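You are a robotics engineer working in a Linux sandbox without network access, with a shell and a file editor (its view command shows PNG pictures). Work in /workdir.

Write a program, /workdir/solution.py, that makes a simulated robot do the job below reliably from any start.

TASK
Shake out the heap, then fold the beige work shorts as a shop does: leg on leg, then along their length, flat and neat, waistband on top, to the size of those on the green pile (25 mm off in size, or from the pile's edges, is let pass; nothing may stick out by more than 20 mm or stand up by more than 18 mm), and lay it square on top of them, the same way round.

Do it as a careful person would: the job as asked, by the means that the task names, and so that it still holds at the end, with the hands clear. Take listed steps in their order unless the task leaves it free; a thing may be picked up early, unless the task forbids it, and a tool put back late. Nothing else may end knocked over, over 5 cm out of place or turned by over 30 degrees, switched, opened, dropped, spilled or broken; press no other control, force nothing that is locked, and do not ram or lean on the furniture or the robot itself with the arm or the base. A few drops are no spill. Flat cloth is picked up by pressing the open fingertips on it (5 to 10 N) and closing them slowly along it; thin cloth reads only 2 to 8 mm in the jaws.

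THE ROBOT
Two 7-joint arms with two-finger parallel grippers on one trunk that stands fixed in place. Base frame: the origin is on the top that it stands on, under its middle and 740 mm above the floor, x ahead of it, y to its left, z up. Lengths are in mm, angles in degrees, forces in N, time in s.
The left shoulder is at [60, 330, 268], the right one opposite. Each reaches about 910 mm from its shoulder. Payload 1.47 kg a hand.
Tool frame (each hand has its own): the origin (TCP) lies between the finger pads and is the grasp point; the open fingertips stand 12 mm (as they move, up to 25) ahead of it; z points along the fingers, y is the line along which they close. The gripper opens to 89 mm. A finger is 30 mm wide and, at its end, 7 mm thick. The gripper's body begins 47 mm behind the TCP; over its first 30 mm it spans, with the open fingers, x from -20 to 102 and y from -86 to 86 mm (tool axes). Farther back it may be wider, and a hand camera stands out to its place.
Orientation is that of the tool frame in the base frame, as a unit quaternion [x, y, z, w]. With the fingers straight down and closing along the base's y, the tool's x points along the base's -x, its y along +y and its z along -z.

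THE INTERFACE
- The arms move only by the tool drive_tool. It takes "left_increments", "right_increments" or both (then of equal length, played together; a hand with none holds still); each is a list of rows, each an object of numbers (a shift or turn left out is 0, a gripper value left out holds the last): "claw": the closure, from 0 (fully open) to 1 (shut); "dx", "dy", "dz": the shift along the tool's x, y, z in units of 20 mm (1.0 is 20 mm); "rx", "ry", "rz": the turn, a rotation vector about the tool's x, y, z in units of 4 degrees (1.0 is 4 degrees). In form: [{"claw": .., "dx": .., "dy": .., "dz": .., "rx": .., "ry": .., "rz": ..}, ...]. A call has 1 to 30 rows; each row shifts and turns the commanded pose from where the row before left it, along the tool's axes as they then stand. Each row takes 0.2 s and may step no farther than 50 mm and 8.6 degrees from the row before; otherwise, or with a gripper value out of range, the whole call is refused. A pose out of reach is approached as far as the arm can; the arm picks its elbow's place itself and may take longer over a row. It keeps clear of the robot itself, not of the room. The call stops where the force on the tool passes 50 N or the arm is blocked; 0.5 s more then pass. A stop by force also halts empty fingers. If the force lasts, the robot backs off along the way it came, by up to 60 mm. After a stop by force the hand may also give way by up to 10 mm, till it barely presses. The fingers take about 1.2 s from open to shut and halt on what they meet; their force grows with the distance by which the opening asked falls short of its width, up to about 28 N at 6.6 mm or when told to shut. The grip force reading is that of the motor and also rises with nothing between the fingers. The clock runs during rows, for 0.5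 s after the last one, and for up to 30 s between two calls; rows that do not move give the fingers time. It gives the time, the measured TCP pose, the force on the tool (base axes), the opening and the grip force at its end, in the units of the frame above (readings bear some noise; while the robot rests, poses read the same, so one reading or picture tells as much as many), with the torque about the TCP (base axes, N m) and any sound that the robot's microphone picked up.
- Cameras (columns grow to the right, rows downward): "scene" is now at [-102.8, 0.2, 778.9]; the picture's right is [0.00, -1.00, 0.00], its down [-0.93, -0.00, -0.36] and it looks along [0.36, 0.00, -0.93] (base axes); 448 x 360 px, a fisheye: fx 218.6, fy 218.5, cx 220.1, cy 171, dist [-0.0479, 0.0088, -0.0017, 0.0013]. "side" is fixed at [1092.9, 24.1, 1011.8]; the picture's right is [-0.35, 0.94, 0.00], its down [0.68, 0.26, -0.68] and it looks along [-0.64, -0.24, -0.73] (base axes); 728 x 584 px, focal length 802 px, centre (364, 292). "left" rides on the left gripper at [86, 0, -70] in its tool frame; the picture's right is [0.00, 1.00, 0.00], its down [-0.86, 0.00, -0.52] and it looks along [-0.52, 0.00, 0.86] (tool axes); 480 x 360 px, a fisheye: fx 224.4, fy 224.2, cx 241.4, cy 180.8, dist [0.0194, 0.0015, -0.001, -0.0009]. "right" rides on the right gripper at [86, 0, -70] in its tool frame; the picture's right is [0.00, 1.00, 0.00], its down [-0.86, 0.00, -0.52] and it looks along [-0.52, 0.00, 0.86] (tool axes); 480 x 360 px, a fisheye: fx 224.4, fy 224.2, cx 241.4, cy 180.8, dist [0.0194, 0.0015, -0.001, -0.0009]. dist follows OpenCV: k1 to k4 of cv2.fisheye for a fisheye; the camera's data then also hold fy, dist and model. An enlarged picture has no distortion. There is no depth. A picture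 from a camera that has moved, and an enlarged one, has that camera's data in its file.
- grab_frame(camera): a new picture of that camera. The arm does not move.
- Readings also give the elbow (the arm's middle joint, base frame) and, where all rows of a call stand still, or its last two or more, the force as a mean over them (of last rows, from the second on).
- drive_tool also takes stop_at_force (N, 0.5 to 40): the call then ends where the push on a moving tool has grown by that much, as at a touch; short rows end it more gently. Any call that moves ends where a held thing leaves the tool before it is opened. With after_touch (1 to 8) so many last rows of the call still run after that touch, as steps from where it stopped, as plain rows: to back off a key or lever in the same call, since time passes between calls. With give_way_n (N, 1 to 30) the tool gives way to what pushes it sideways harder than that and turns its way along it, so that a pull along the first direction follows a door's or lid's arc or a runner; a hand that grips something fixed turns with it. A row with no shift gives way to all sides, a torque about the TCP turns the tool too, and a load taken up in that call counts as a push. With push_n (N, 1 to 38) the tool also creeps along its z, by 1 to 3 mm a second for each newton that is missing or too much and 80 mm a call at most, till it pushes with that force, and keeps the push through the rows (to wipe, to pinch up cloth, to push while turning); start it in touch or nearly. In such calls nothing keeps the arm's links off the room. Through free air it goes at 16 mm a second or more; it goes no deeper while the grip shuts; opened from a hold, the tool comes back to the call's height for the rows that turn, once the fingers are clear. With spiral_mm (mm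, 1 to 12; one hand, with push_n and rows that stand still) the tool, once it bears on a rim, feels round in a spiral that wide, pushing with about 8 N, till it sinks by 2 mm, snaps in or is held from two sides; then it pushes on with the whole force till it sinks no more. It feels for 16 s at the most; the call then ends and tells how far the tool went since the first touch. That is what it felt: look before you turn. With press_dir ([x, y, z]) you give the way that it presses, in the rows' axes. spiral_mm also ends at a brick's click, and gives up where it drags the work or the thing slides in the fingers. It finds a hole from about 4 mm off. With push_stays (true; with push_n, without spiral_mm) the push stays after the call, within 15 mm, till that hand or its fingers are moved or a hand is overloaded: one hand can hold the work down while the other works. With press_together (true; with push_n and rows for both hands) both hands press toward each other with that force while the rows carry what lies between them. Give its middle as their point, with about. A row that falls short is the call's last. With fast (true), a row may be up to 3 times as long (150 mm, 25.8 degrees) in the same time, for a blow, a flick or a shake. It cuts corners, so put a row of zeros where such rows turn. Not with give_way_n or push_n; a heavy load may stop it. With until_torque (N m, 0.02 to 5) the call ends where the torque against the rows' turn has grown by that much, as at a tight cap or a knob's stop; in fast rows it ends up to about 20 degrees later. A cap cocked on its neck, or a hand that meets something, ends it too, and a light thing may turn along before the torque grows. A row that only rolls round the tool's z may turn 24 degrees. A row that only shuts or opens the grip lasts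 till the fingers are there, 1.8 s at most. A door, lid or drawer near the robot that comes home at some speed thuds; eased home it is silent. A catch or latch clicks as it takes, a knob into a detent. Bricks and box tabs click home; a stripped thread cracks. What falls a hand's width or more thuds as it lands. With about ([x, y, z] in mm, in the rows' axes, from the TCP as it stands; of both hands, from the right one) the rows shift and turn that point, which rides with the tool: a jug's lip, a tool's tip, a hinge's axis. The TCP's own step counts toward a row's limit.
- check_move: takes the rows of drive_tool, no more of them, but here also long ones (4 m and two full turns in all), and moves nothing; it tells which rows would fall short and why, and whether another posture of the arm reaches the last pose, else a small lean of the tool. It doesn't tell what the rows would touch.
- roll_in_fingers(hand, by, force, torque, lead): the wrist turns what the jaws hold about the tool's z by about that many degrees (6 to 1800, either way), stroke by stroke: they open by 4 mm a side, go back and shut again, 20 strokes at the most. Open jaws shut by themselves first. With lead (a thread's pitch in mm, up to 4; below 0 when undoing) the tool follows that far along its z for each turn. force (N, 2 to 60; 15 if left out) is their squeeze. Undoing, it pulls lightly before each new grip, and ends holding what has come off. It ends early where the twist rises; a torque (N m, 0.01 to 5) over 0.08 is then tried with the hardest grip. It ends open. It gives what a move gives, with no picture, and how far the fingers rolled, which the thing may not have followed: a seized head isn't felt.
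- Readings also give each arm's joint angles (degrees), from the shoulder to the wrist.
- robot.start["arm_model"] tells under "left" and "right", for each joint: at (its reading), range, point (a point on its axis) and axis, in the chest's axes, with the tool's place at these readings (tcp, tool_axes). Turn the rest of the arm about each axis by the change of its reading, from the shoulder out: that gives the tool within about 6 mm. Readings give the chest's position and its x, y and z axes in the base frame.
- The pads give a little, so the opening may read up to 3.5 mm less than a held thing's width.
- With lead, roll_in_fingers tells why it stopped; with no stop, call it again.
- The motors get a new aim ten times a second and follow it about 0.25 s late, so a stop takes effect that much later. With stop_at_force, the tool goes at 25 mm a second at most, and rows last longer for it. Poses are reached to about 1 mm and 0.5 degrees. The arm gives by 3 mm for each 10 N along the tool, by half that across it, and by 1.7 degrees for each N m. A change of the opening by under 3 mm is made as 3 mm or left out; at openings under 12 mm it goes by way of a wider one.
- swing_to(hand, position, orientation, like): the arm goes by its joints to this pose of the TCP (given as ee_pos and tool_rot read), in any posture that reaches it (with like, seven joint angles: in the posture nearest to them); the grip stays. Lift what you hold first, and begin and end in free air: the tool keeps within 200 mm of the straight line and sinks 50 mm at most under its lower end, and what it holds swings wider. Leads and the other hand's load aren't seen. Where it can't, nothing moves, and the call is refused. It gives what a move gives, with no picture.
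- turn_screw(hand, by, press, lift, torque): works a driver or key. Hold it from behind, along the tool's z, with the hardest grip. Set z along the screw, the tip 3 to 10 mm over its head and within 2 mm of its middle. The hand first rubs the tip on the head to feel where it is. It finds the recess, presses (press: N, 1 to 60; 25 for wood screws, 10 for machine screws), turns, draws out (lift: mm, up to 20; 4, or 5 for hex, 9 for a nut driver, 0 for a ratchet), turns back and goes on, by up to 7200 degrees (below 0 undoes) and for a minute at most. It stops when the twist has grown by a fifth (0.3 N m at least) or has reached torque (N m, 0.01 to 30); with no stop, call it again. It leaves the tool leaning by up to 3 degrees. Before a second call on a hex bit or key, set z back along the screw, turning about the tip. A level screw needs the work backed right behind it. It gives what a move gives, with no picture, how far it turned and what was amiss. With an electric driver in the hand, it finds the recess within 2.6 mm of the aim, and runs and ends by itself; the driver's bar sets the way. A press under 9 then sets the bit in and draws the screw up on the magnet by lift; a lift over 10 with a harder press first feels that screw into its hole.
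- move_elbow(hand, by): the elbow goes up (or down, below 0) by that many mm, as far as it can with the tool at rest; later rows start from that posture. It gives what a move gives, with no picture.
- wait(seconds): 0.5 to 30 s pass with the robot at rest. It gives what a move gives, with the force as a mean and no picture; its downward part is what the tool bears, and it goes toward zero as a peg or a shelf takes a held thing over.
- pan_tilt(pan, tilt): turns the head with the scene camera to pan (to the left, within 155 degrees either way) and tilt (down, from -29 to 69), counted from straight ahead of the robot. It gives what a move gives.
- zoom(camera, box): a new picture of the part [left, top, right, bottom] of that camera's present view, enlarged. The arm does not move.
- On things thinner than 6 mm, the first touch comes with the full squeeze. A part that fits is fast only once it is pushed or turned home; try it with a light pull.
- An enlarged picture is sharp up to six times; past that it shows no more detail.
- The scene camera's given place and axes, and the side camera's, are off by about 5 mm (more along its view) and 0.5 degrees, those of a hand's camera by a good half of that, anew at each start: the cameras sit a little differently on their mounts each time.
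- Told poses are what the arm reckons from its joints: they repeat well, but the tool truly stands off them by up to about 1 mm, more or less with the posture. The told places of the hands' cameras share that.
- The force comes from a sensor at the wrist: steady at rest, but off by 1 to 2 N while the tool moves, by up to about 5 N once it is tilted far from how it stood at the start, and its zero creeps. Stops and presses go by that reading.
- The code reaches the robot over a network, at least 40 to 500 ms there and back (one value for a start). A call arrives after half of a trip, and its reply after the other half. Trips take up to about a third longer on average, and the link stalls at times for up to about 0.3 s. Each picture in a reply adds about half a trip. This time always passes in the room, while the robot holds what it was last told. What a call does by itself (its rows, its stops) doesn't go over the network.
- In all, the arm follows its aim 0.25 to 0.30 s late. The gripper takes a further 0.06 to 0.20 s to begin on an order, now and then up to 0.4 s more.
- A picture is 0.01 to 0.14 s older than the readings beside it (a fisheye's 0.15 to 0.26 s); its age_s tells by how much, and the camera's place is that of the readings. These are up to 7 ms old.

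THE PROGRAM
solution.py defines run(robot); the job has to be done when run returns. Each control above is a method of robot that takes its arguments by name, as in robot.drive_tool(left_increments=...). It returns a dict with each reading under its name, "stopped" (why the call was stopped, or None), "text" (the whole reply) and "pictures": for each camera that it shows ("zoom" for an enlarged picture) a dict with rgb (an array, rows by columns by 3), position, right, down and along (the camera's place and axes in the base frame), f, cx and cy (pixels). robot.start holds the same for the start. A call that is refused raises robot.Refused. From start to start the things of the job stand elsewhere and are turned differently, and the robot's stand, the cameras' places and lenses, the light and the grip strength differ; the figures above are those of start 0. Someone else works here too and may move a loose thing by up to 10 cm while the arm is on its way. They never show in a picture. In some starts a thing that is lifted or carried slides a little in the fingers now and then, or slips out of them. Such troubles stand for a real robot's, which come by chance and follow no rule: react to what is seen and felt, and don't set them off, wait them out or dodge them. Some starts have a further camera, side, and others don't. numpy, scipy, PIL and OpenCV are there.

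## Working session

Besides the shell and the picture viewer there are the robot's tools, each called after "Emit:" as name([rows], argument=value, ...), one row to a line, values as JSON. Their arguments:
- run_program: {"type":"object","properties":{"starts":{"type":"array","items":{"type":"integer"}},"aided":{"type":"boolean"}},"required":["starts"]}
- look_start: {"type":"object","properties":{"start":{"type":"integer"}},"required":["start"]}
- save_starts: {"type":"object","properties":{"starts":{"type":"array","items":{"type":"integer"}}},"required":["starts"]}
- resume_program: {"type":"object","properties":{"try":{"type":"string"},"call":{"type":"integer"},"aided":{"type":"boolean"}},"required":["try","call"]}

Start 0 reads:
clock: 0.0
left_ee_pos: [527.9, 21.4, 319.4]
left_tool_rot: [0.0, 1.0, 0.0, 0.0]
left_contact_force: [0.0, 0.0, 0.0]
left_moment: [0.0, 0.0, 0.0]
left_width: 88.8
left_grasp_force: 0.1
left_joint angles: [11.9, 18.4, 27.0, 80.5, -8.3, 83.1, -141.3]
left_elbow: [188.9, 278.0, 531.1]
right_ee_pos: [440.3, -466.5, 369.0]
right_tool_rot: [-0.001, 1.0, -0.001, 0.001]
right_contact_force: [0.0, 0.0, 0.0]
right_moment: [0.0, 0.0, 0.0]
right_width: 88.8
right_grasp_force: 0.0
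right_joint angles: [-74.8, -21.2, 44.2, 108.0, 14.6, 87.5, 146.7]
right_elbow: [77.0, -252.1, 555.0]
chest position: [-0.0, -0.0, 268.0]
chest axes: [[1.0, -0.0002, 0.0], [0.0002, 1.0, 0.0], [0.0, 0.0, 1.0]]
head pan, tilt: [0.1, 68.8]
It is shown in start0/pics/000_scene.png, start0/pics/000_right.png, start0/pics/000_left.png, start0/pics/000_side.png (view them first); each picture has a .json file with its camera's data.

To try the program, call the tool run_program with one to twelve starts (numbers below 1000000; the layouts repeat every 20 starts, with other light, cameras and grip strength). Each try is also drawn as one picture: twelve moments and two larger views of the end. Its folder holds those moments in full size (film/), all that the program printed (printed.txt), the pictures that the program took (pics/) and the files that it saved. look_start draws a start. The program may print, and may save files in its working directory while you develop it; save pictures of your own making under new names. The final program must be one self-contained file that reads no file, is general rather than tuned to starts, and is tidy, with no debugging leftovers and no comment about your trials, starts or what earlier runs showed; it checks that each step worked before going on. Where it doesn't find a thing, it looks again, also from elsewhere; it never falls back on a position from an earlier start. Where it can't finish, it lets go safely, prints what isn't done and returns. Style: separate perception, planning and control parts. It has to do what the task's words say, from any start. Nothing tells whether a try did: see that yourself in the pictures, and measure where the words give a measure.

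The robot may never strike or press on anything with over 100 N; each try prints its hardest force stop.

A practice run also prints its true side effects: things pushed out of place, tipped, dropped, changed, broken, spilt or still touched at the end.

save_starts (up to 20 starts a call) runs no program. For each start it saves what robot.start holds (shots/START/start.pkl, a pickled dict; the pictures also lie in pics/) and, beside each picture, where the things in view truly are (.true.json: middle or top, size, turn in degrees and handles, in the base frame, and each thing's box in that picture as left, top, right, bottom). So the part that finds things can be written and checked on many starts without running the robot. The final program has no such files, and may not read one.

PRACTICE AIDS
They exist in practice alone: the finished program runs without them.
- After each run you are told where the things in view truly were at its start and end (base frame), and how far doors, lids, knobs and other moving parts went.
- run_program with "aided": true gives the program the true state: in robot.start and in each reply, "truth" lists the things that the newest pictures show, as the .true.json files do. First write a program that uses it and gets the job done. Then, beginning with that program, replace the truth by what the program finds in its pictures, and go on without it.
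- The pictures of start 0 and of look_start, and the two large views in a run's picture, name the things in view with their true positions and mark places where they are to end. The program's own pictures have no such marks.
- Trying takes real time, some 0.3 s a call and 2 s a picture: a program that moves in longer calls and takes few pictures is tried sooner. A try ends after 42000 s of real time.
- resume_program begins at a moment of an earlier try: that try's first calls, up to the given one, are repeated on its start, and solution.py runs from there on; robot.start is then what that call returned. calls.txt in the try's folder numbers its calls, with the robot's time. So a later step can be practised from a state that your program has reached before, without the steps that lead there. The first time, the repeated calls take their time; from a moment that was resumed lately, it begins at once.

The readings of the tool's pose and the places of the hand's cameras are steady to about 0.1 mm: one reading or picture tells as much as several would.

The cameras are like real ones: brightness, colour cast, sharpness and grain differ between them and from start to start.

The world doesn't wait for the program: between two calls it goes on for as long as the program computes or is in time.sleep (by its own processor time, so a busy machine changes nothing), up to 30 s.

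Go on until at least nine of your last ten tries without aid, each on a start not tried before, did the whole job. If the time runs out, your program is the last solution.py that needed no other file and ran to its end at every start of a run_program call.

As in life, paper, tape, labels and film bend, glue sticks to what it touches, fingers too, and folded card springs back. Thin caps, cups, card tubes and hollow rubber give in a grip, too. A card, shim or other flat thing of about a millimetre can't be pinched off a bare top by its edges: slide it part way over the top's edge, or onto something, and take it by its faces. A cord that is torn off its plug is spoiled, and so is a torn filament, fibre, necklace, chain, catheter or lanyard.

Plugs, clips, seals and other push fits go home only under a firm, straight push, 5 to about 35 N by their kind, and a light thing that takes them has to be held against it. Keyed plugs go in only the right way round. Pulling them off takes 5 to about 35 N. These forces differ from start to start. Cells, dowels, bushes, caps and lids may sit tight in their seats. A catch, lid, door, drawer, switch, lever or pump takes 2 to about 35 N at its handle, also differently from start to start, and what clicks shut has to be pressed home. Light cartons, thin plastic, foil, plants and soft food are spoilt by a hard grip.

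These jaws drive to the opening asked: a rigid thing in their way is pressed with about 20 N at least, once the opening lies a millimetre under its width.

```bash
cd /workdir; ls -laR . | head -50; cat start0/pics/*.json; nproc; free -g; python3 -V; python3 -c "import cv2, scipy, numpy; print(cv2.__version__, scipy.__version__, numpy.__version__)"; pip list 2>/dev/null
```

```text
.:
total 16
drwxr-xr-x  4 agent agent 4096 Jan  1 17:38 .
drwxr-xr-x 22 root  root  4096 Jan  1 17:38 ..
drwxr-xr-x  2 agent agent 4096 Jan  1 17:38 pics
drwxr-xr-x  3 agent agent 4096 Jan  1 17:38 start0

./pics:
total 8
drwxr-xr-x 2 agent agent 4096 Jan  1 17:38 .
drwxr-xr-x 4 agent agent 4096 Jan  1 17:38 ..

./start0:
total 12
drwxr-xr-x 3 agent agent 4096 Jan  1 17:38 .
drwxr-xr-x 4 agent agent 4096 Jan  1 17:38 ..
drwxr-xr-x 2 agent agent 4096 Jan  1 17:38 pics

./start0/pics:
total 1172
drwxr-xr-x 2 agent agent   4096 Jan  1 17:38 .
drwxr-xr-x 3 agent agent   4096 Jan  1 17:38 ..
-rw-r--r-- 1 agent agent    268 Jan  1  1970 000_left.json
-rw-r--r-- 1 agent agent 225210 Jan  1  1970 000_left.png
-rw-r--r-- 1 agent agent    270 Jan  1  1970 000_right.json
-rw-r--r-- 1 agent agent 250357 Jan  1  1970 000_right.png
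-rw-r--r-- 1 agent agent    265 Jan  1  1970 000_scene.json
-rw-r--r-- 1 agent agent 217414 Jan  1  1970 000_scene.png
-rw-r--r-- 1 agent agent    195 Jan  1  1970 000_side.json
-rw-r--r-- 1 agent agent 474910 Jan  1  1970 000_side.png
{"position": [441.9, 21.3, 389.5], "right": [-0.0004, 1.0, 0.0008], "down": [0.8565, -0.0001, 0.5161], "along": [0.5161, 0.0009, -0.8565], "f": 224.4, "cx": 241.4, "cy": 180.8, "fy": 224.2, "dist": [0.0194, 0.0015, -0.001, -0.0009], "model": "fisheye", "age_s": 0.199}{"position": [353.6, -466.4, 438.9], "right": [-0.0015, 1.0, -0.0008], "down": [0.8561, 0.0016, 0.5168], "along": [0.5168, 0.0001, -0.8561], "f": 224.4, "cx": 241.4, "cy": 180.8, "fy": 224.2, "dist": [0.0194, 0.0015, -0.001, -0.0009], "model": "fisheye", "age_s": 0.233}{"position": [-102.8, 0.2, 778.9], "right": [0.0022, -1.0, 0.0], "down": [-0.932, -0.002, -0.3624], "along": [0.3624, 0.0008, -0.932], "f": 218.6, "cx": 220.1, "cy": 171.0, "fy": 218.5, "dist": [-0.0479, 0.0088, -0.0017, 0.0013], "model": "fisheye", "age_s": 0.233}{"position": [1092.9, 24.1, 1011.8], "right": [-0.3535, 0.9355, 0.0], "down": [0.6826, 0.2579, -0.6838], "along": [-0.6396, -0.2417, -0.7297], "f": 802.3, "cx": 364.0, "cy": 292.0, "age_s": 0.02}2
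               total        used        free      shared  buff/cache   available
Mem:               3           0           3           0           0           3
Swap:              0           0           0
Python 3.13.15
4.12.0 1.16.1 2.3.5
```

View /workdir/start0/pics/000_scene.png

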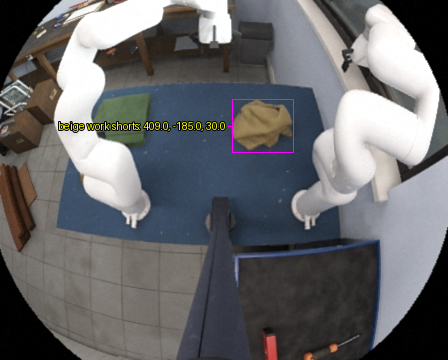

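View /workdir/start0/pics/000_side.png

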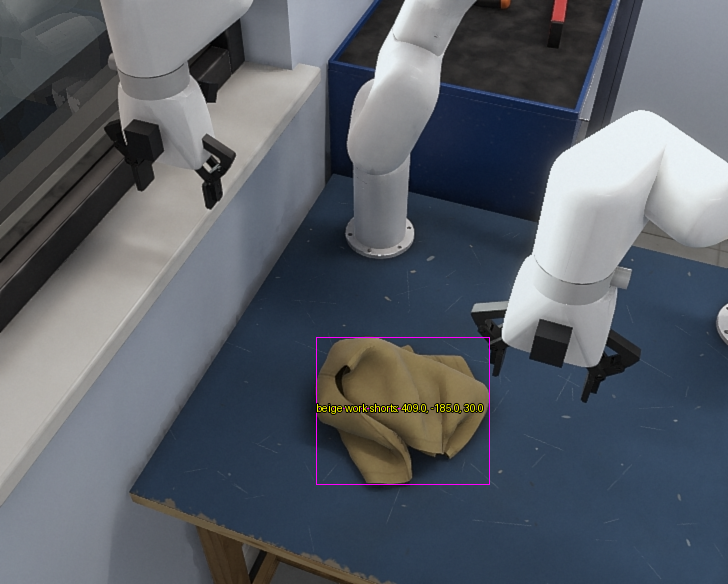

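View /workdir/start0/pics/000_left.png

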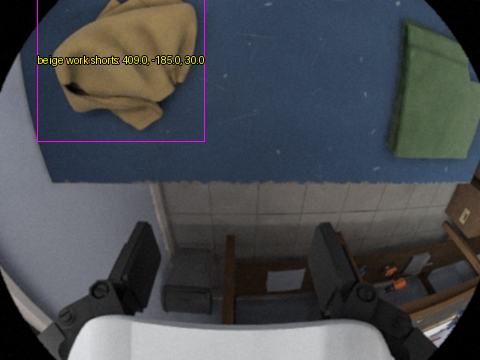

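View /workdir/start0/pics/000_right.png

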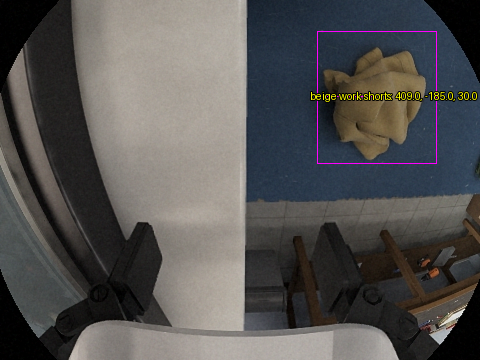

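Emit:
save_starts(starts=[0,1,2,3,4,5,6,7,8,9,10,11,12,13,14,15,16,17,18,19])

```text
shots/0: start.pkl, pics/000_scene.true.json, pics/000_right.true.json, pics/000_left.true.json, pics/000_side.true.json
shots/1: start.pkl, pics/000_scene.true.json, pics/000_right.true.json, pics/000_left.true.json, pics/000_side.true.json
shots/2: start.pkl, pics/000_scene.true.json, pics/000_right.true.json, pics/000_left.true.json, pics/000_side.true.json
shots/3: start.pkl, pics/000_scene.true.json, pics/000_right.true.json, pics/000_left.true.json, pics/000_side.true.json
shots/4: start.pkl, pics/000_scene.true.json, pics/000_right.true.json, pics/000_left.true.json, pics/000_side.true.json
shots/5: start.pkl, pics/000_scene.true.json, pics/000_right.true.json, pics/000_left.true.json, pics/000_side.true.json
shots/6: start.pkl, pics/000_scene.true.json, pics/000_right.true.json, pics/000_left.true.json, pics/000_side.true.json
shots/7: start.pkl, pics/000_scene.true.json, pics/000_right.true.json, pics/000_left.true.json, pics/000_side.true.json
shots/8: start.pkl, pics/000_scene.true.json, pics/000_right.true.json, pics/000_left.true.json, pics/000_side.true.json
shots/9: start.pkl, pics/000_scene.true.json, pics/000_right.true.json, pics/000_left.true.json, pics/000_side.true.json
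shots/10: start.pkl, pics/000_scene.true.json, pics/000_right.true.json, pics/000_left.true.json, pics/000_side.true.json
shots/11: start.pkl, pics/000_scene.true.json, pics/000_right.true.json, pics/000_left.true.json, pics/000_side.true.json
shots/12: start.pkl, pics/000_scene.true.json, pics/000_right.true.json, pics/000_left.true.json, pics/000_side.true.json
shots/13: start.pkl, pics/000_scene.true.json, pics/000_right.true.json, pics/000_left.true.json, pics/000_side.true.json
shots/14: start.pkl, pics/000_scene.true.json, pics/000_right.true.json, pics/000_left.true.json, pics/000_side.true.json
shots/15: start.pkl, pics/000_scene.true.json, pics/000_right.true.json, pics/000_left.true.json, pics/000_side.true.json
shots/16: start.pkl, pics/000_scene.true.json, pics/000_right.true.json, pics/000_left.true.json, pics/000_side.true.json
shots/17: start.pkl, pics/000_scene.true.json, pics/000_right.true.json, pics/000_left.true.json, pics/000_side.true.json
shots/18: start.pkl, pics/000_scene.true.json, pics/000_right.true.json, pics/000_left.true.json, pics/000_side.true.json
shots/19: start.pkl, pics/000_scene.true.json, pics/000_right.true.json, pics/000_left.true.json, pics/000_side.true.json
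```

Emit:
look_start(start=1)

```text
clock: 0.0
left_ee_pos: [389.4, -38.5, 280.0]
left_tool_rot: [0.0, 1.0, 0.0, 0.0]
left_contact_force: [0.0, 0.0, 0.0]
left_moment: [0.0, 0.0, 0.0]
left_width: 88.8
left_grasp_force: 0.1
left_joint angles: [43.1, 3.2, 5.2, 104.6, -0.3, 72.3, -131.6]
left_elbow: [106.9, 279.8, 558.0]
right_ee_pos: [296.6, -355.4, 278.1]
right_tool_rot: [-0.001, 1.0, -0.001, 0.001]
right_contact_force: [0.0, 0.0, 0.0]
right_moment: [0.0, 0.0, 0.0]
right_width: 88.8
right_grasp_force: 0.1
right_joint angles: [-64.8, -66.3, 34.8, 145.2, 31.7, 95.5, 134.3]
right_elbow: [-20.0, -90.0, 425.2]
chest position: [-0.1, -0.1, 268.0]
chest axes: [[1.0, -0.0002, 0.0], [0.0002, 1.0, 0.0], [0.0, 0.0, 1.0]]
head pan, tilt: [-22.0, 65.9]
pictures: runs/002_start1/pics/000_scene.png, runs/002_start1/pics/000_right.png, runs/002_start1/pics/000_left.png, runs/002_start1/pics/000_side.png
```

```bash
cd /workdir; for i in 0 1 2; do cat shots/$i/pics/000_scene.true.json; echo; done; ls shots/0 shots/0/pics; python3 -c "
import pickle
d=pickle.load(open('shots/0/start.pkl','rb'))
for k,v in d.items():
    if k=='pictures':
        for c,p in v.items(): print(c,{a:(b.shape if a=='rgb' else b) for a,b in p.items()})
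    else: print(k,v)
"
```

```text
{"time_s": 0.0, "things": [{"name": "beige work shorts", "centre": [409.0, -185.0, 30.0], "corners": [[552.0, -167.0, 10.0], [423.0, -53.0, 10.0], [291.0, -114.0, 10.0], [368.0, -306.0, 1.0]], "top_z": 111.0, "own_corners": [[458.0, -198.0, 1.0], [464.0, -87.0, 1.0], [350.0, -54.0, 4.0], [312.0, -192.0, 3.0]], "lies_open": 0.19, "neck": [394.0, -102.0, 1.0], "box": [232, 99, 293, 152]}]}
{"time_s": 0.0, "things": [{"name": "beige work shorts", "centre": [344.0, -260.0, 30.0], "corners": [[483.0, -222.0, 10.0], [339.0, -127.0, 10.0], [217.0, -206.0, 10.0], [320.0, -385.0, 1.0]], "top_z": 111.0, "own_corners": [[394.0, -266.0, 1.0], [384.0, -155.0, 1.0], [267.0, -138.0, 4.0], [248.0, -281.0, 3.0]], "lies_open": 0.19, "neck": [317.0, -180.0, 1.0], "box": [202, 114, 238, 166]}]}
{"time_s": 0.0, "things": [{"name": "beige work shorts", "centre": [338.0, -270.0, 30.0], "corners": [[473.0, -221.0, 10.0], [308.0, -138.0, 12.0], [206.0, -227.0, 10.0], [324.0, -397.0, 1.0]], "top_z": 111.0, "own_corners": [[388.0, -273.0, 1.0], [369.0, -163.0, 1.0], [251.0, -155.0, 4.0], [244.0, -299.0, 3.0]], "lies_open": 0.19, "neck": [304.0, -193.0, 1.0], "box": [166, 182, 221, 243]}]}
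shots/0:
pics
start.pkl

shots/0/pics:
000_left.json
000_left.png
000_left.true.json
000_right.json
000_right.png
000_right.true.json
000_scene.json
000_scene.png
000_scene.true.json
000_side.json
000_side.png
000_side.true.json
stopped None
text clock: 0.0
left_ee_pos: [527.9, 21.4, 319.4]
left_tool_rot: [0.0, 1.0, 0.0, 0.0]
left_contact_force: [0.0, 0.0, 0.0]
left_moment: [0.0, 0.0, 0.0]
left_width: 88.8
left_grasp_force: 0.1
left_joint angles: [11.9, 18.4, 27.0, 80.5, -8.3, 83.1, -141.3]
left_elbow: [188.9, 278.0, 531.1]
right_ee_pos: [440.3, -466.5, 369.0]
right_tool_rot: [-0.001, 1.0, -0.001, 0.001]
right_contact_force: [0.0, 0.0, 0.0]
right_moment: [0.0, 0.0, 0.0]
right_width: 88.8
right_grasp_force: 0.0
right_joint angles: [-74.8, -21.2, 44.2, 108.0, 14.6, 87.5, 146.7]
right_elbow: [77.0, -252.1, 555.0]
chest position: [-0.0, -0.0, 268.0]
chest axes: [[1.0, -0.0002, 0.0], [0.0002, 1.0, 0.0], [0.0, 0.0, 1.0]]
head pan, tilt: [0.1, 68.8]
clock 0.0
left_ee_pos [527.9, 21.4, 319.4]
left_tool_rot [0.0, 1.0, 0.0, 0.0]
left_contact_force [0.0, 0.0, 0.0]
left_moment [0.0, 0.0, 0.0]
left_width 88.8
left_grasp_force 0.1
left_joint angles [11.9, 18.4, 27.0, 80.5, -8.3, 83.1, -141.3]
left_elbow [188.9, 278.0, 531.1]
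right_ee_pos [440.3, -466.5, 369.0]
right_tool_rot [-0.001, 1.0, -0.001, 0.001]
right_contact_force [0.0, 0.0, 0.0]
right_moment [0.0, 0.0, 0.0]
right_width 88.8
right_grasp_force 0.0
right_joint angles [-74.8, -21.2, 44.2, 108.0, 14.6, 87.5, 146.7]
right_elbow [77.0, -252.1, 555.0]
chest position [-0.0, -0.0, 268.0]
chest axes [[1.0, -0.0002, 0.0], [0.0002, 1.0, 0.0], [0.0, 0.0, 1.0]]
head pan, tilt [0.1, 68.8]
scene {'position': array([-1.028e+02,  2.000e-01,  7.789e+02]), 'right': array([ 0.0022, -1.    ,  0.    ]), 'down': array([-0.932 , -0.002 , -0.3624]), 'along': array([ 3.624e-01,  8.000e-04, -9.320e-01]), 'f': 218.6, 'cx': 220.1, 'cy': 171.0, 'fy': 218.5, 'dist': array([-0.0479,  0.0088, -0.0017,  0.0013]), 'model': 'fisheye', 'age_s': 0.233, 'rgb': (360, 448, 3)}
right {'position': array([ 353.6, -466.4,  438.9]), 'right': array([-1.5e-03,  1.0e+00, -8.0e-04]), 'down': array([0.8561, 0.0016, 0.5168]), 'along': array([ 5.168e-01,  1.000e-04, -8.561e-01]), 'f': 224.4, 'cx': 241.4, 'cy': 180.8, 'fy': 224.2, 'dist': array([ 0.0194,  0.0015, -0.001 , -0.0009]), 'model': 'fisheye', 'age_s': 0.233, 'rgb': (360, 480, 3)}
left {'position': array([441.9,  21.3, 389.5]), 'right': array([-4.e-04,  1.e+00,  8.e-04]), 'down': array([ 8.565e-01, -1.000e-04,  5.161e-01]), 'along': array([ 0.5161,  0.0009, -0.8565]), 'f': 224.4, 'cx': 241.4, 'cy': 180.8, 'fy': 224.2, 'dist': array([ 0.0194,  0.0015, -0.001 , -0.0009]), 'model': 'fisheye', 'age_s': 0.199, 'rgb': (360, 480, 3)}
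side {'position': array([1092.9,   24.1, 1011.8]), 'right': array([-0.3535,  0.9355,  0.    ]), 'down': array([ 0.6826,  0.2579, -0.6838]), 'along': array([-0.6396, -0.2417, -0.7297]), 'f': 802.3, 'cx': 364.0, 'cy': 292.0, 'age_s': 0.02, 'rgb': (584, 728, 3)}
arm_model {'left': {'at': [11.89, 18.37, 26.99, 80.5, -8.3, 83.08, -141.31], 'range': [[-175.0, 175.0], [-116.0, 118.0], [-175.0, 175.0], [-3.0, 181.0], [-175.0, 175.0], [-95.0, 178.0], [-175.0, 175.0]], 'point': [[60.0, 330.0, 0.0], [60.0, 330.0, 0.0], [150.4, 311.0, 278.1], [188.9, 278.5, 263.4], [468.5, 68.9, 298.2], [468.5, 68.9, 298.2], [527.8, 21.4, 201.2]], 'axis': [[0.0, 0.0, -1.0], [0.2061, 0.9785, 0.0], [-0.3085, 0.065, -0.949], [0.6051, 0.7832, -0.1431], [-0.7748, 0.6206, 0.1205], [0.6252, 0.7805, 0.0002], [-0.0001, -0.0001, 1.0]], 'slides': [False, False, False, False, False, False, False], 'tcp': [527.8, 21.4, 51.4], 'tool_axes': [[-1.0, 0.0, -0.0001], [0.0, 1.0, 0.0001], [0.0001, 0.0001, -1.0]]}, 'right': {'at': [-74.82, -21.24, 44.24, 107.98, 14.61, 87.54, 146.73], 'range': [[-175.0, 175.0], [-116.0, 118.0], [-175.0, 175.0], [-3.0, 181.0], [-175.0, 175.0], [-95.0, 178.0], [-175.0, 175.0]], 'point': [[60.0, -330.0, 0.0], [60.0, -330.0, 0.0], [32.2, -227.6, 273.1], [76.7, -251.8, 286.8], [376.4, -424.5, 347.6], [376.4, -424.5, 347.6], [440.1, -466.3, 250.8]], 'axis': [[0.0, 0.0, 1.0], [0.9651, 0.2618, 0.0], [-0.0948, 0.3496, 0.9321], [0.5211, 0.8152, -0.2527], [0.836, -0.5471, -0.041], [0.5476, 0.8368, -0.0008], [0.0012, -0.0017, -1.0]], 'slides': [False, False, False, False, False, False, False], 'tcp': [440.3, -466.5, 101.0], 'tool_axes': [[-1.0, -0.0012, -0.0012], [-0.0012, 1.0, -0.0017], [0.0012, -0.0017, -1.0]]}}
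```

```bash
cd /workdir; mkdir -p tmp; python3 -c "
import pickle,numpy as np,cv2,json
ims=[]
for i in range(20):
    d=pickle.load(open(f'shots/{i}/start.pkl','rb'))
    print(i,list(d['pictures']),d['left_ee_pos'],d['right_ee_pos'],d['head pan, tilt'],d['chest position'],d['pictures']['scene']['position'])
    print('   ',open(f'shots/{i}/pics/000_scene.true.json').read())
    im=d['pictures']['scene']['rgb'][:,:,::-1].copy()
    cv2.putText(im,str(i),(5,25),0,1,(0,255,255),2)
    ims.append(im)
for j in range(2):
    a=ims[j*10:j*10+10]+[ims[0]*0]*2
    cv2.imwrite(f'tmp/m{j}.png',np.vstack([np.hstack(a[k*4:k*4+4]) for k in range(3)]))
"
```

```text
0 ['scene', 'right', 'left', 'side'] [527.9, 21.4, 319.4] [440.3, -466.5, 369.0] [0.1, 68.8] [-0.0, -0.0, 268.0] [-1.028e+02  2.000e-01  7.789e+02]
    {"time_s": 0.0, "things": [{"name": "beige work shorts", "centre": [409.0, -185.0, 30.0], "corners": [[552.0, -167.0, 10.0], [423.0, -53.0, 10.0], [291.0, -114.0, 10.0], [368.0, -306.0, 1.0]], "top_z": 111.0, "own_corners": [[458.0, -198.0, 1.0], [464.0, -87.0, 1.0], [350.0, -54.0, 4.0], [312.0, -192.0, 3.0]], "lies_open": 0.19, "neck": [394.0, -102.0, 1.0], "box": [232, 99, 293, 152]}]}
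1 ['scene', 'right', 'left', 'side'] [389.4, -38.5, 280.0] [296.6, -355.4, 278.1] [-22.0, 65.9] [-0.1, -0.1, 268.0] [-103.4  -22.8  781.8]
    {"time_s": 0.0, "things": [{"name": "beige work shorts", "centre": [344.0, -260.0, 30.0], "corners": [[483.0, -222.0, 10.0], [339.0, -127.0, 10.0], [217.0, -206.0, 10.0], [320.0, -385.0, 1.0]], "top_z": 111.0, "own_corners": [[394.0, -266.0, 1.0], [384.0, -155.0, 1.0], [267.0, -138.0, 4.0], [248.0, -281.0, 3.0]], "lies_open": 0.19, "neck": [317.0, -180.0, 1.0], "box": [202, 114, 238, 166]}]}
2 ['scene', 'right', 'left', 'side'] [462.7, -9.3, 336.4] [371.8, -383.5, 307.8] [-39.1, 48.0] [-0.0, -0.0, 268.1] [-97.  -51.1 804.2]
    {"time_s": 0.0, "things": [{"name": "beige work shorts", "centre": [338.0, -270.0, 30.0], "corners": [[473.0, -221.0, 10.0], [308.0, -138.0, 12.0], [206.0, -227.0, 10.0], [324.0, -397.0, 1.0]], "top_z": 111.0, "own_corners": [[388.0, -273.0, 1.0], [369.0, -163.0, 1.0], [251.0, -155.0, 4.0], [244.0, -299.0, 3.0]], "lies_open": 0.19, "neck": [304.0, -193.0, 1.0], "box": [166, 182, 221, 243]}]}
3 ['scene', 'right', 'left', 'side'] [317.3, -45.2, 368.2] [375.3, -425.3, 307.2] [-11.4, 68.8] [0.1, -0.1, 268.0] [-104.   -11.3  778.9]
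    {"time_s": 0.0, "things": [{"name": "beige work shorts", "centre": [380.0, -256.0, 30.0], "corners": [[524.0, -245.0, 10.0], [400.0, -124.0, 10.0], [265.0, -179.0, 10.0], [333.0, -374.0, 1.0]], "top_z": 111.0, "own_corners": [[428.0, -271.0, 1.0], [439.0, -160.0, 1.0], [328.0, -122.0, 4.0], [282.0, -258.0, 3.0]], "lies_open": 0.19, "neck": [369.0, -172.0, 1.0], "box": [224, 98, 284, 150]}]}
4 ['scene', 'right', 'left', 'side'] [389.6, -39.9, 283.4] [395.6, -442.2, 368.5] [-11.8, 46.1] [-0.1, -0.1, 267.9] [-78.9 -16.9 807. ]
    {"time_s": 0.0, "things": [{"name": "beige work shorts", "centre": [516.0, -269.0, 30.0], "corners": [[657.0, -243.0, 10.0], [521.0, -137.0, 10.0], [393.0, -206.0, 10.0], [482.0, -392.0, 1.0]], "top_z": 111.0, "own_corners": [[565.0, -280.0, 1.0], [564.0, -168.0, 1.0], [449.0, -142.0, 4.0], [419.0, -283.0, 3.0]], "lies_open": 0.19, "neck": [495.0, -188.0, 1.0], "box": [219, 170, 273, 217]}]}
5 ['scene', 'right', 'left', 'side'] [389.2, -46.2, 332.9] [400.5, -392.0, 366.5] [0.1, 54.0] [-0.2, 0.1, 268.1] [-8.48e+01  1.00e-01  7.96e+02]
    {"time_s": 0.0, "things": [{"name": "beige work shorts", "centre": [480.0, -251.0, 30.0], "corners": [[623.0, -273.0, 10.0], [530.0, -128.0, 10.0], [386.0, -150.0, 10.0], [407.0, -355.0, 1.0]], "top_z": 111.0, "own_corners": [[523.0, -277.0, 1.0], [560.0, -172.0, 1.0], [460.0, -109.0, 4.0], [385.0, -231.0, 3.0]], "lies_open": 0.19, "neck": [489.0, -167.0, 1.0], "box": [244, 149, 302, 194]}]}
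6 ['scene', 'right', 'left', 'side'] [461.9, 14.2, 336.7] [275.1, -372.5, 291.6] [-11.4, 31.0] [0.1, 0.1, 268.1] [-68.7 -18.4 830.3]
    {"time_s": 0.0, "things": [{"name": "beige work shorts", "centre": [464.0, -184.0, 30.0], "corners": [[606.0, -211.0, 10.0], [518.0, -62.0, 10.0], [373.0, -80.0, 10.0], [388.0, -286.0, 1.0]], "top_z": 111.0, "own_corners": [[506.0, -211.0, 1.0], [546.0, -107.0, 1.0], [448.0, -41.0, 4.0], [369.0, -161.0, 3.0]], "lies_open": 0.19, "neck": [475.0, -100.0, 1.0], "box": [201, 239, 264, 286]}]}
7 ['scene', 'right', 'left', 'side'] [319.2, -27.6, 368.6] [346.9, -376.2, 368.6] [-9.2, 47.1] [0.1, 0.0, 268.1] [-79.1 -13.1 805.5]
    {"time_s": 0.0, "things": [{"name": "beige work shorts", "centre": [451.0, -267.0, 30.0], "corners": [[567.0, -181.0, 10.0], [398.0, -144.0, 10.0], [312.0, -262.0, 10.0], [473.0, -392.0, 1.0]], "top_z": 111.0, "own_corners": [[499.0, -255.0, 1.0], [451.0, -154.0, 1.0], [335.0, -181.0, 4.0], [369.0, -320.0, 3.0]], "lies_open": 0.19, "neck": [397.0, -201.0, 1.0], "box": [231, 175, 283, 229]}]}
8 ['scene', 'right', 'left', 'side'] [390.5, -26.9, 357.2] [376.9, -445.1, 323.3] [-37.7, 53.9] [0.1, -0.1, 268.0] [-100.5  -46.   796.1]
    {"time_s": 0.0, "things": [{"name": "beige work shorts", "centre": [472.0, -211.0, 30.0], "corners": [[612.0, -176.0, 10.0], [457.0, -77.0, 12.0], [346.0, -154.0, 10.0], [445.0, -335.0, 1.0]], "top_z": 111.0, "own_corners": [[521.0, -218.0, 1.0], [515.0, -107.0, 1.0], [398.0, -87.0, 4.0], [376.0, -229.0, 3.0]], "lies_open": 0.19, "neck": [447.0, -130.0, 1.0], "box": [145, 148, 199, 203]}]}
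9 ['scene', 'right', 'left', 'side'] [454.7, -86.1, 273.3] [403.9, -428.1, 321.2] [-36.8, 68.8] [-0.0, 0.1, 267.9] [-114.2  -34.2  778.9]
    {"time_s": 0.0, "things": [{"name": "beige work shorts", "centre": [374.0, -209.0, 30.0], "corners": [[508.0, -158.0, 10.0], [355.0, -78.0, 10.0], [241.0, -169.0, 10.0], [363.0, -336.0, 1.0]], "top_z": 111.0, "own_corners": [[424.0, -211.0, 1.0], [403.0, -101.0, 1.0], [285.0, -96.0, 4.0], [281.0, -240.0, 3.0]], "lies_open": 0.19, "neck": [339.0, -133.0, 1.0], "box": [153, 98, 210, 158]}]}
10 ['scene', 'right', 'left', 'side'] [462.5, -7.3, 319.5] [421.4, -453.7, 367.7] [-29.9, 67.4] [0.1, -0.1, 268.0] [-108.9  -29.4  780.2]
    {"time_s": 0.0, "things": [{"name": "beige work shorts", "centre": [449.0, -259.0, 30.0], "corners": [[568.0, -177.0, 10.0], [401.0, -135.0, 10.0], [311.0, -250.0, 10.0], [468.0, -385.0, 1.0]], "top_z": 111.0, "own_corners": [[498.0, -248.0, 1.0], [453.0, -146.0, 1.0], [337.0, -169.0, 4.0], [366.0, -310.0, 3.0]], "lies_open": 0.19, "neck": [398.0, -192.0, 1.0], "box": [171, 87, 224, 143]}]}
11 ['scene', 'right', 'left', 'side'] [462.1, -23.1, 355.9] [362.2, -392.8, 325.4] [-11.9, 57.4] [-0.1, -0.1, 268.0] [-90.2 -14.7 791.6]
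    {"time_s": 0.0, "things": [{"name": "beige work shorts", "centre": [375.0, -180.0, 30.0], "corners": [[519.0, -184.0, 10.0], [408.0, -51.0, 10.0], [268.0, -92.0, 10.0], [315.0, -293.0, 1.0]], "top_z": 111.0, "own_corners": [[420.0, -200.0, 1.0], [444.0, -91.0, 1.0], [337.0, -41.0, 4.0], [277.0, -172.0, 3.0]], "lies_open": 0.19, "neck": [372.0, -96.0, 1.0], "box": [201, 145, 263, 198]}]}
12 ['scene', 'right', 'left', 'side'] [388.9, -35.1, 333.4] [376.6, -502.7, 368.3] [-11.4, 59.6] [-0.0, 0.1, 268.0] [-92.4 -13.5 789. ]
    {"time_s": 0.0, "things": [{"name": "beige work shorts", "centre": [394.0, -250.0, 30.0], "corners": [[514.0, -169.0, 10.0], [346.0, -126.0, 10.0], [256.0, -240.0, 10.0], [412.0, -376.0, 1.0]], "top_z": 111.0, "own_corners": [[443.0, -239.0, 1.0], [398.0, -137.0, 1.0], [282.0, -159.0, 4.0], [311.0, -300.0, 3.0]], "lies_open": 0.19, "neck": [343.0, -183.0, 1.0], "box": [220, 128, 276, 185]}]}
13 ['scene', 'right', 'left', 'side'] [461.8, -28.3, 337.7] [374.4, -380.4, 330.1] [-52.3, 41.7] [0.1, -0.0, 268.0] [-107.2  -68.5  813.5]
    {"time_s": 0.0, "things": [{"name": "beige work shorts", "centre": [431.0, -259.0, 30.0], "corners": [[547.0, -173.0, 10.0], [378.0, -137.0, 10.0], [292.0, -255.0, 10.0], [453.0, -384.0, 1.0]], "top_z": 111.0, "own_corners": [[479.0, -247.0, 1.0], [430.0, -146.0, 1.0], [315.0, -173.0, 4.0], [349.0, -313.0, 3.0]], "lies_open": 0.19, "neck": [377.0, -194.0, 1.0], "box": [117, 207, 174, 267]}]}
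14 ['scene', 'right', 'left', 'side'] [385.9, -65.1, 314.1] [367.4, -494.6, 368.5] [-12.4, 53.1] [0.3, -0.1, 268.0] [-85.6 -16.4 797.3]
    {"time_s": 0.0, "things": [{"name": "beige work shorts", "centre": [471.0, -200.0, 30.0], "corners": [[615.0, -185.0, 10.0], [488.0, -68.0, 10.0], [354.0, -126.0, 10.0], [427.0, -319.0, 1.0]], "top_z": 111.0, "own_corners": [[519.0, -214.0, 1.0], [528.0, -103.0, 1.0], [415.0, -67.0, 4.0], [374.0, -205.0, 3.0]], "lies_open": 0.19, "neck": [458.0, -117.0, 1.0], "box": [204, 152, 262, 201]}]}
15 ['scene', 'right', 'left', 'side'] [462.9, -1.9, 304.3] [283.9, -365.2, 297.3] [4.6, 68.8] [0.0, -0.1, 267.8] [-103.     4.6  778.9]
    {"time_s": 0.0, "things": [{"name": "beige work shorts", "centre": [311.0, -196.0, 30.0], "corners": [[448.0, -151.0, 10.0], [299.0, -64.0, 10.0], [181.0, -150.0, 10.0], [294.0, -323.0, 1.0]], "top_z": 111.0, "own_corners": [[361.0, -200.0, 1.0], [346.0, -89.0, 1.0], [228.0, -79.0, 4.0], [217.0, -222.0, 3.0]], "lies_open": 0.19, "neck": [280.0, -118.0, 1.0], "box": [245, 118, 307, 176]}]}
16 ['scene', 'right', 'left', 'side'] [387.4, -57.0, 319.8] [397.7, -420.6, 368.1] [-17.1, 67.8] [0.1, 0.1, 268.0] [-104.   -17.1  779.8]
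    {"time_s": 0.0, "things": [{"name": "beige work shorts", "centre": [439.0, -186.0, 30.0], "corners": [[579.0, -152.0, 10.0], [438.0, -53.0, 10.0], [313.0, -128.0, 10.0], [411.0, -310.0, 1.0]], "top_z": 111.0, "own_corners": [[488.0, -193.0, 1.0], [482.0, -82.0, 1.0], [366.0, -62.0, 4.0], [343.0, -204.0, 3.0]], "lies_open": 0.19, "neck": [415.0, -105.0, 1.0], "box": [191, 90, 251, 143]}]}
17 ['scene', 'right', 'left', 'side'] [385.4, -69.7, 338.3] [402.9, -498.2, 321.4] [-29.3, 68.8] [-0.0, -0.0, 268.0] [-110.1  -28.   778.9]
    {"time_s": 0.0, "things": [{"name": "beige work shorts", "centre": [336.0, -176.0, 30.0], "corners": [[478.0, -151.0, 10.0], [342.0, -44.0, 10.0], [213.0, -112.0, 10.0], [301.0, -299.0, 1.0]], "top_z": 111.0, "own_corners": [[385.0, -187.0, 1.0], [385.0, -75.0, 1.0], [270.0, -48.0, 4.0], [239.0, -189.0, 3.0]], "lies_open": 0.19, "neck": [316.0, -94.0, 1.0], "box": [169, 104, 230, 164]}]}
18 ['scene', 'right', 'left', 'side'] [316.7, -48.9, 368.5] [377.0, -517.5, 351.0] [-3.5, 54.8] [0.2, 0.1, 267.9] [-85.8  -4.4 795. ]
    {"time_s": 0.0, "things": [{"name": "beige work shorts", "centre": [362.0, -274.0, 30.0], "corners": [[505.0, -297.0, 10.0], [412.0, -151.0, 10.0], [268.0, -173.0, 10.0], [289.0, -378.0, 1.0]], "top_z": 111.0, "own_corners": [[405.0, -300.0, 1.0], [442.0, -195.0, 1.0], [342.0, -132.0, 4.0], [266.0, -254.0, 3.0]], "lies_open": 0.19, "neck": [371.0, -190.0, 1.0], "box": [243, 162, 305, 212]}]}
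19 ['scene', 'right', 'left', 'side'] [386.1, -64.6, 307.3] [446.5, -460.8, 355.8] [-14.6, 54.3] [0.1, 0.1, 268.0] [-87.5 -18.8 795.7]
    {"time_s": 0.0, "things": [{"name": "beige work shorts", "centre": [321.0, -200.0, 30.0], "corners": [[436.0, -114.0, 10.0], [268.0, -78.0, 10.0], [182.0, -196.0, 10.0], [343.0, -325.0, 1.0]], "top_z": 111.0, "own_corners": [[369.0, -188.0, 1.0], [320.0, -87.0, 1.0], [205.0, -114.0, 4.0], [239.0, -254.0, 3.0]], "lies_open": 0.19, "neck": [267.0, -135.0, 1.0], "box": [206, 167, 263, 229]}]}
```

View /workdir/tmp/m0.png

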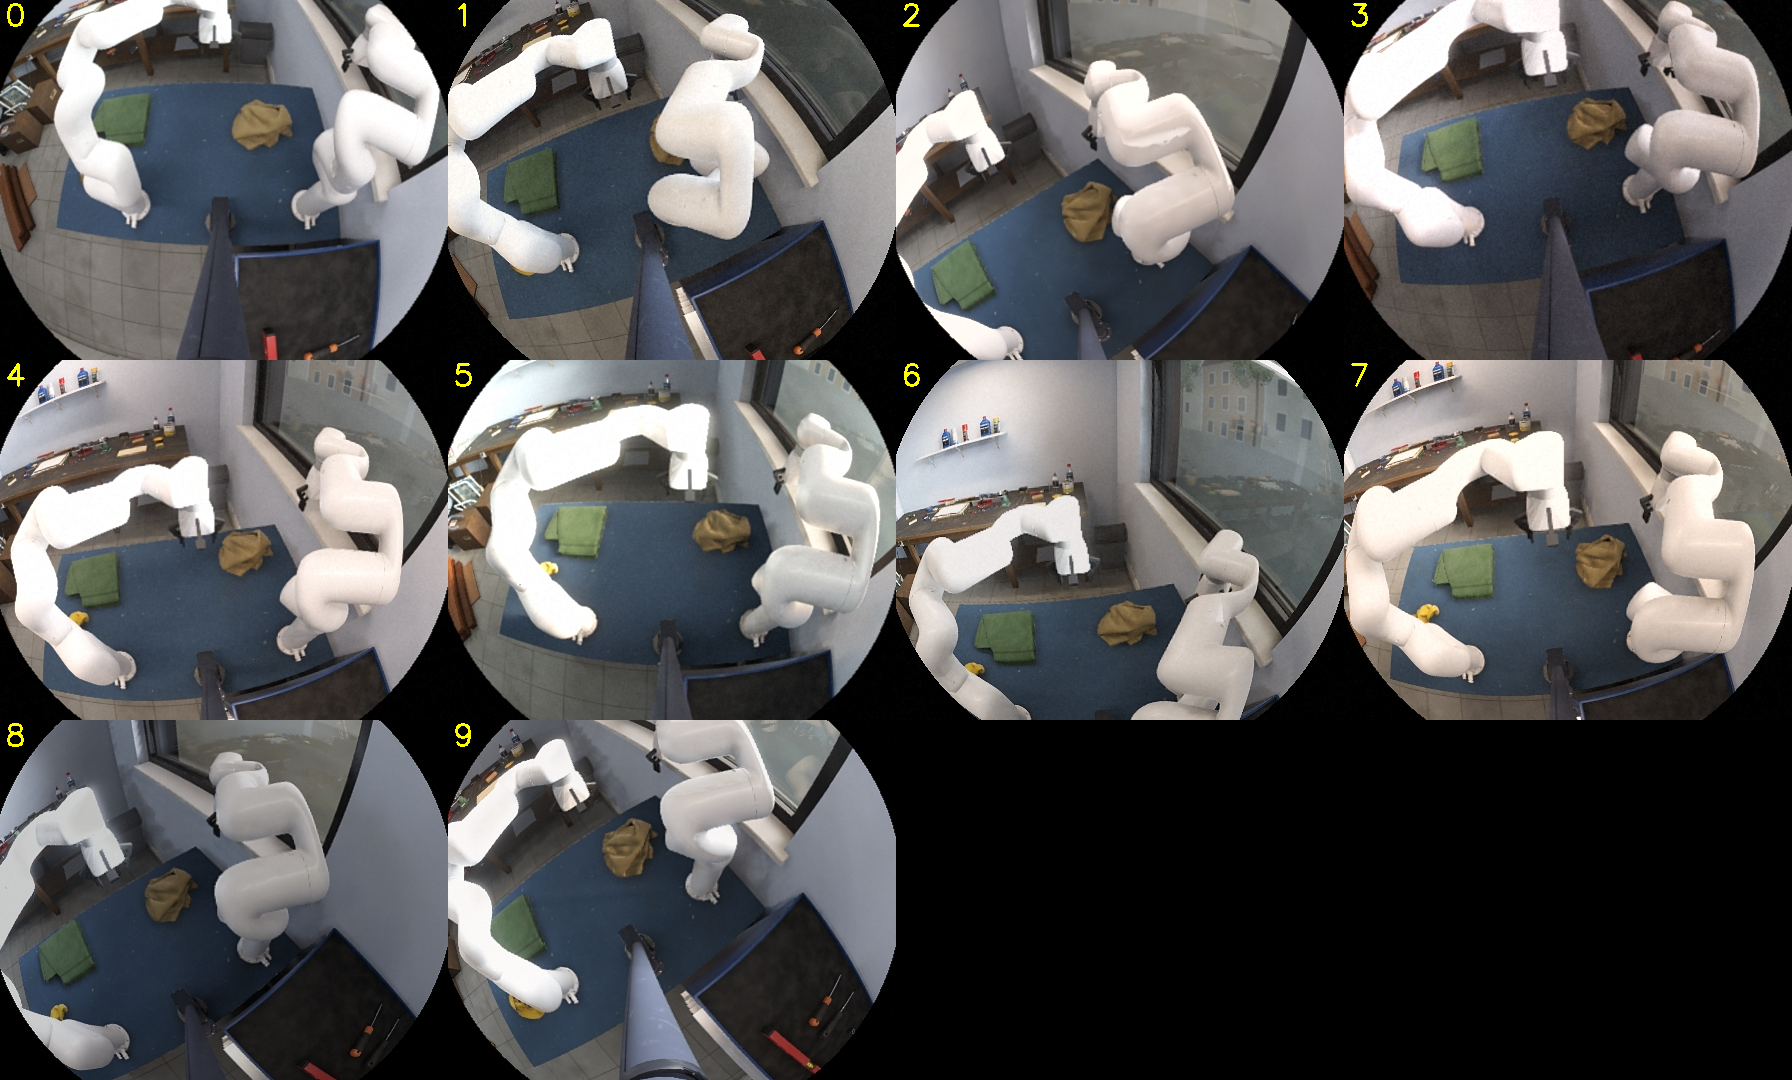

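View /workdir/tmp/m1.png

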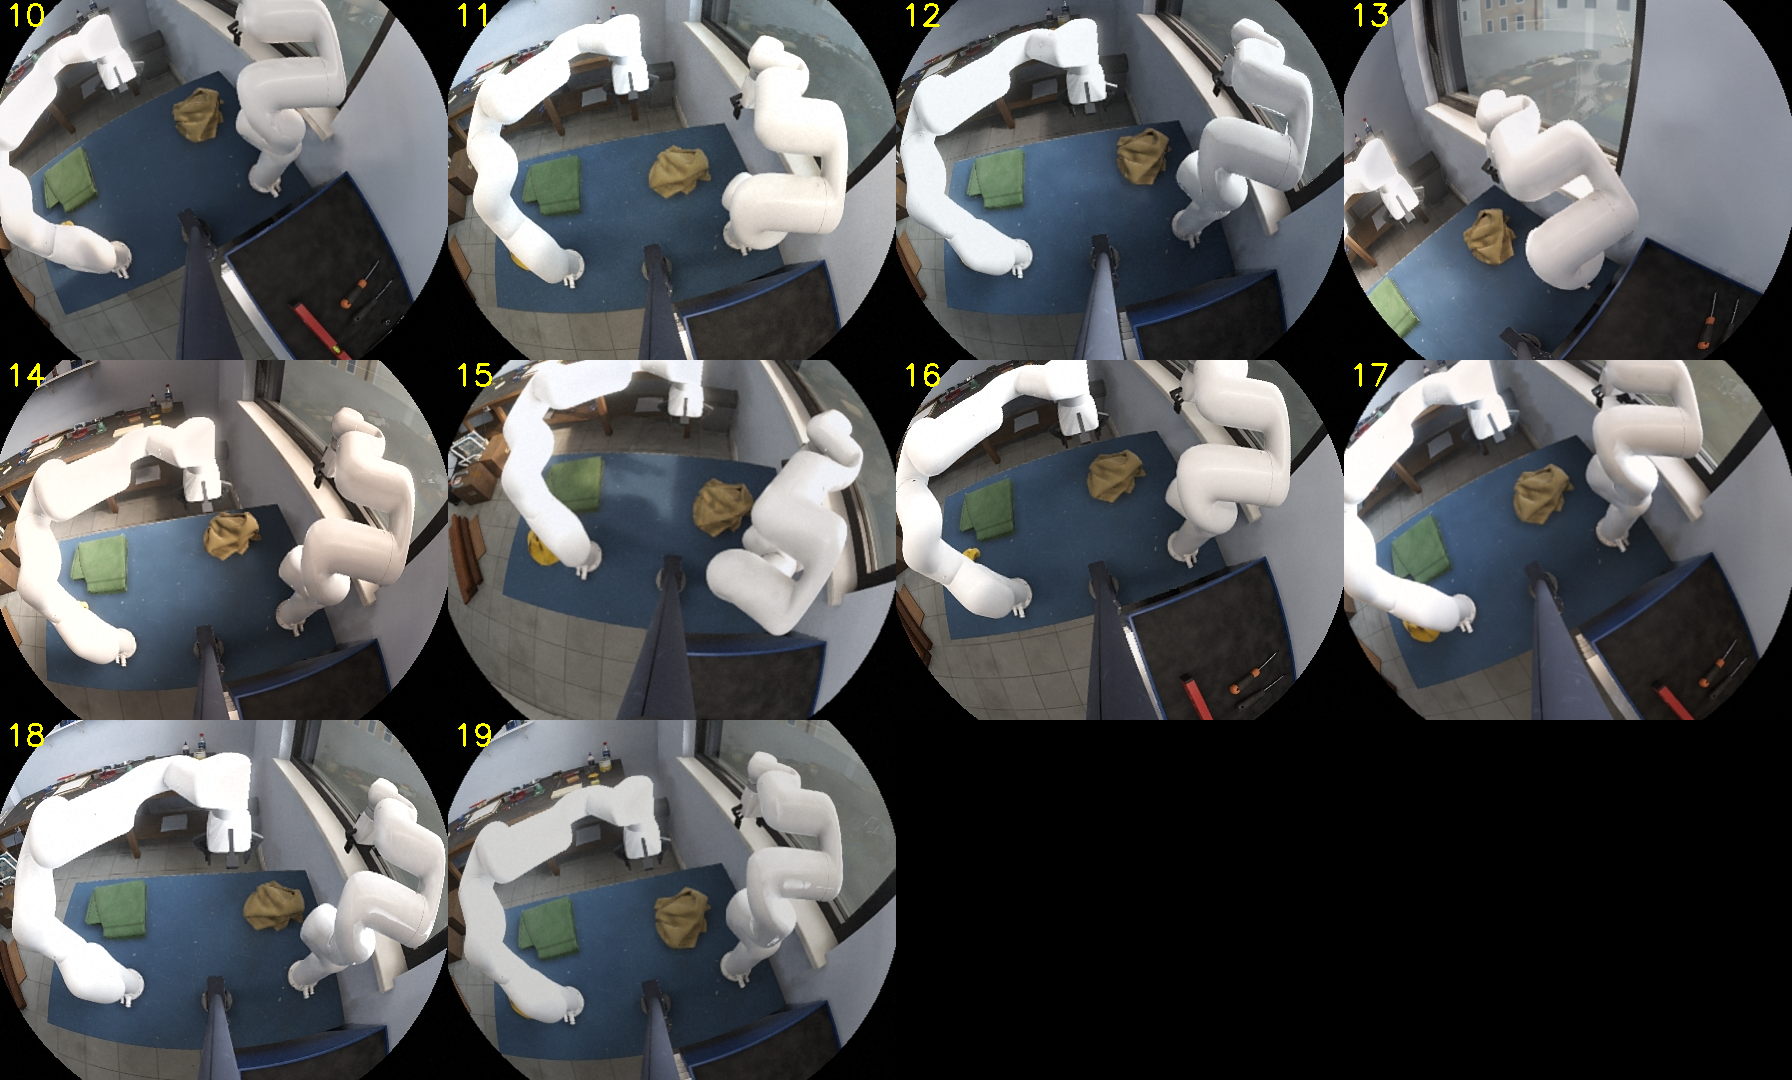

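```bash
cd /workdir; cat shots/*/pics/*.true.json | grep -o '"name": "[^"]*"' | sort | uniq -c; python3 -c "
import pickle,numpy as np,cv2,json
ims=[]
for i in range(12):
    d=pickle.load(open(f'shots/{i}/start.pkl','rb'))
    im=d['pictures']['side']['rgb'][:,:,::-1].copy()
    print(d['pictures']['side']['position'])
    cv2.putText(im,str(i),(5,25),0,1,(0,255,255),2)
    ims.append(cv2.resize(im,None,fx=.65,fy=.65,interpolation=cv2.INTER_AREA))
cv2.imwrite(f'tmp/m0.png',np.vstack([np.hstack(ims[k*4:k*4+4]) for k in range(3)]))
"
```

```text
     80 "name": "beige work shorts"
[1092.9   24.1 1011.8]
[1002.6 -338.1  885.5]
[ 852.7 -165.7  680. ]
[ 765.  -469.   644.3]
[1241.2 -443.9  785.5]
[ 910.5 -281.7  616.1]
[746.1  56.2 741.4]
[ 838.4 -227.3  702.9]
[ 956.7 -403.   547.2]
[ 725.6 -341.2  752.3]
[ 854.3 -349.1  729.7]
[ 813.5 -361.   714.7]
```

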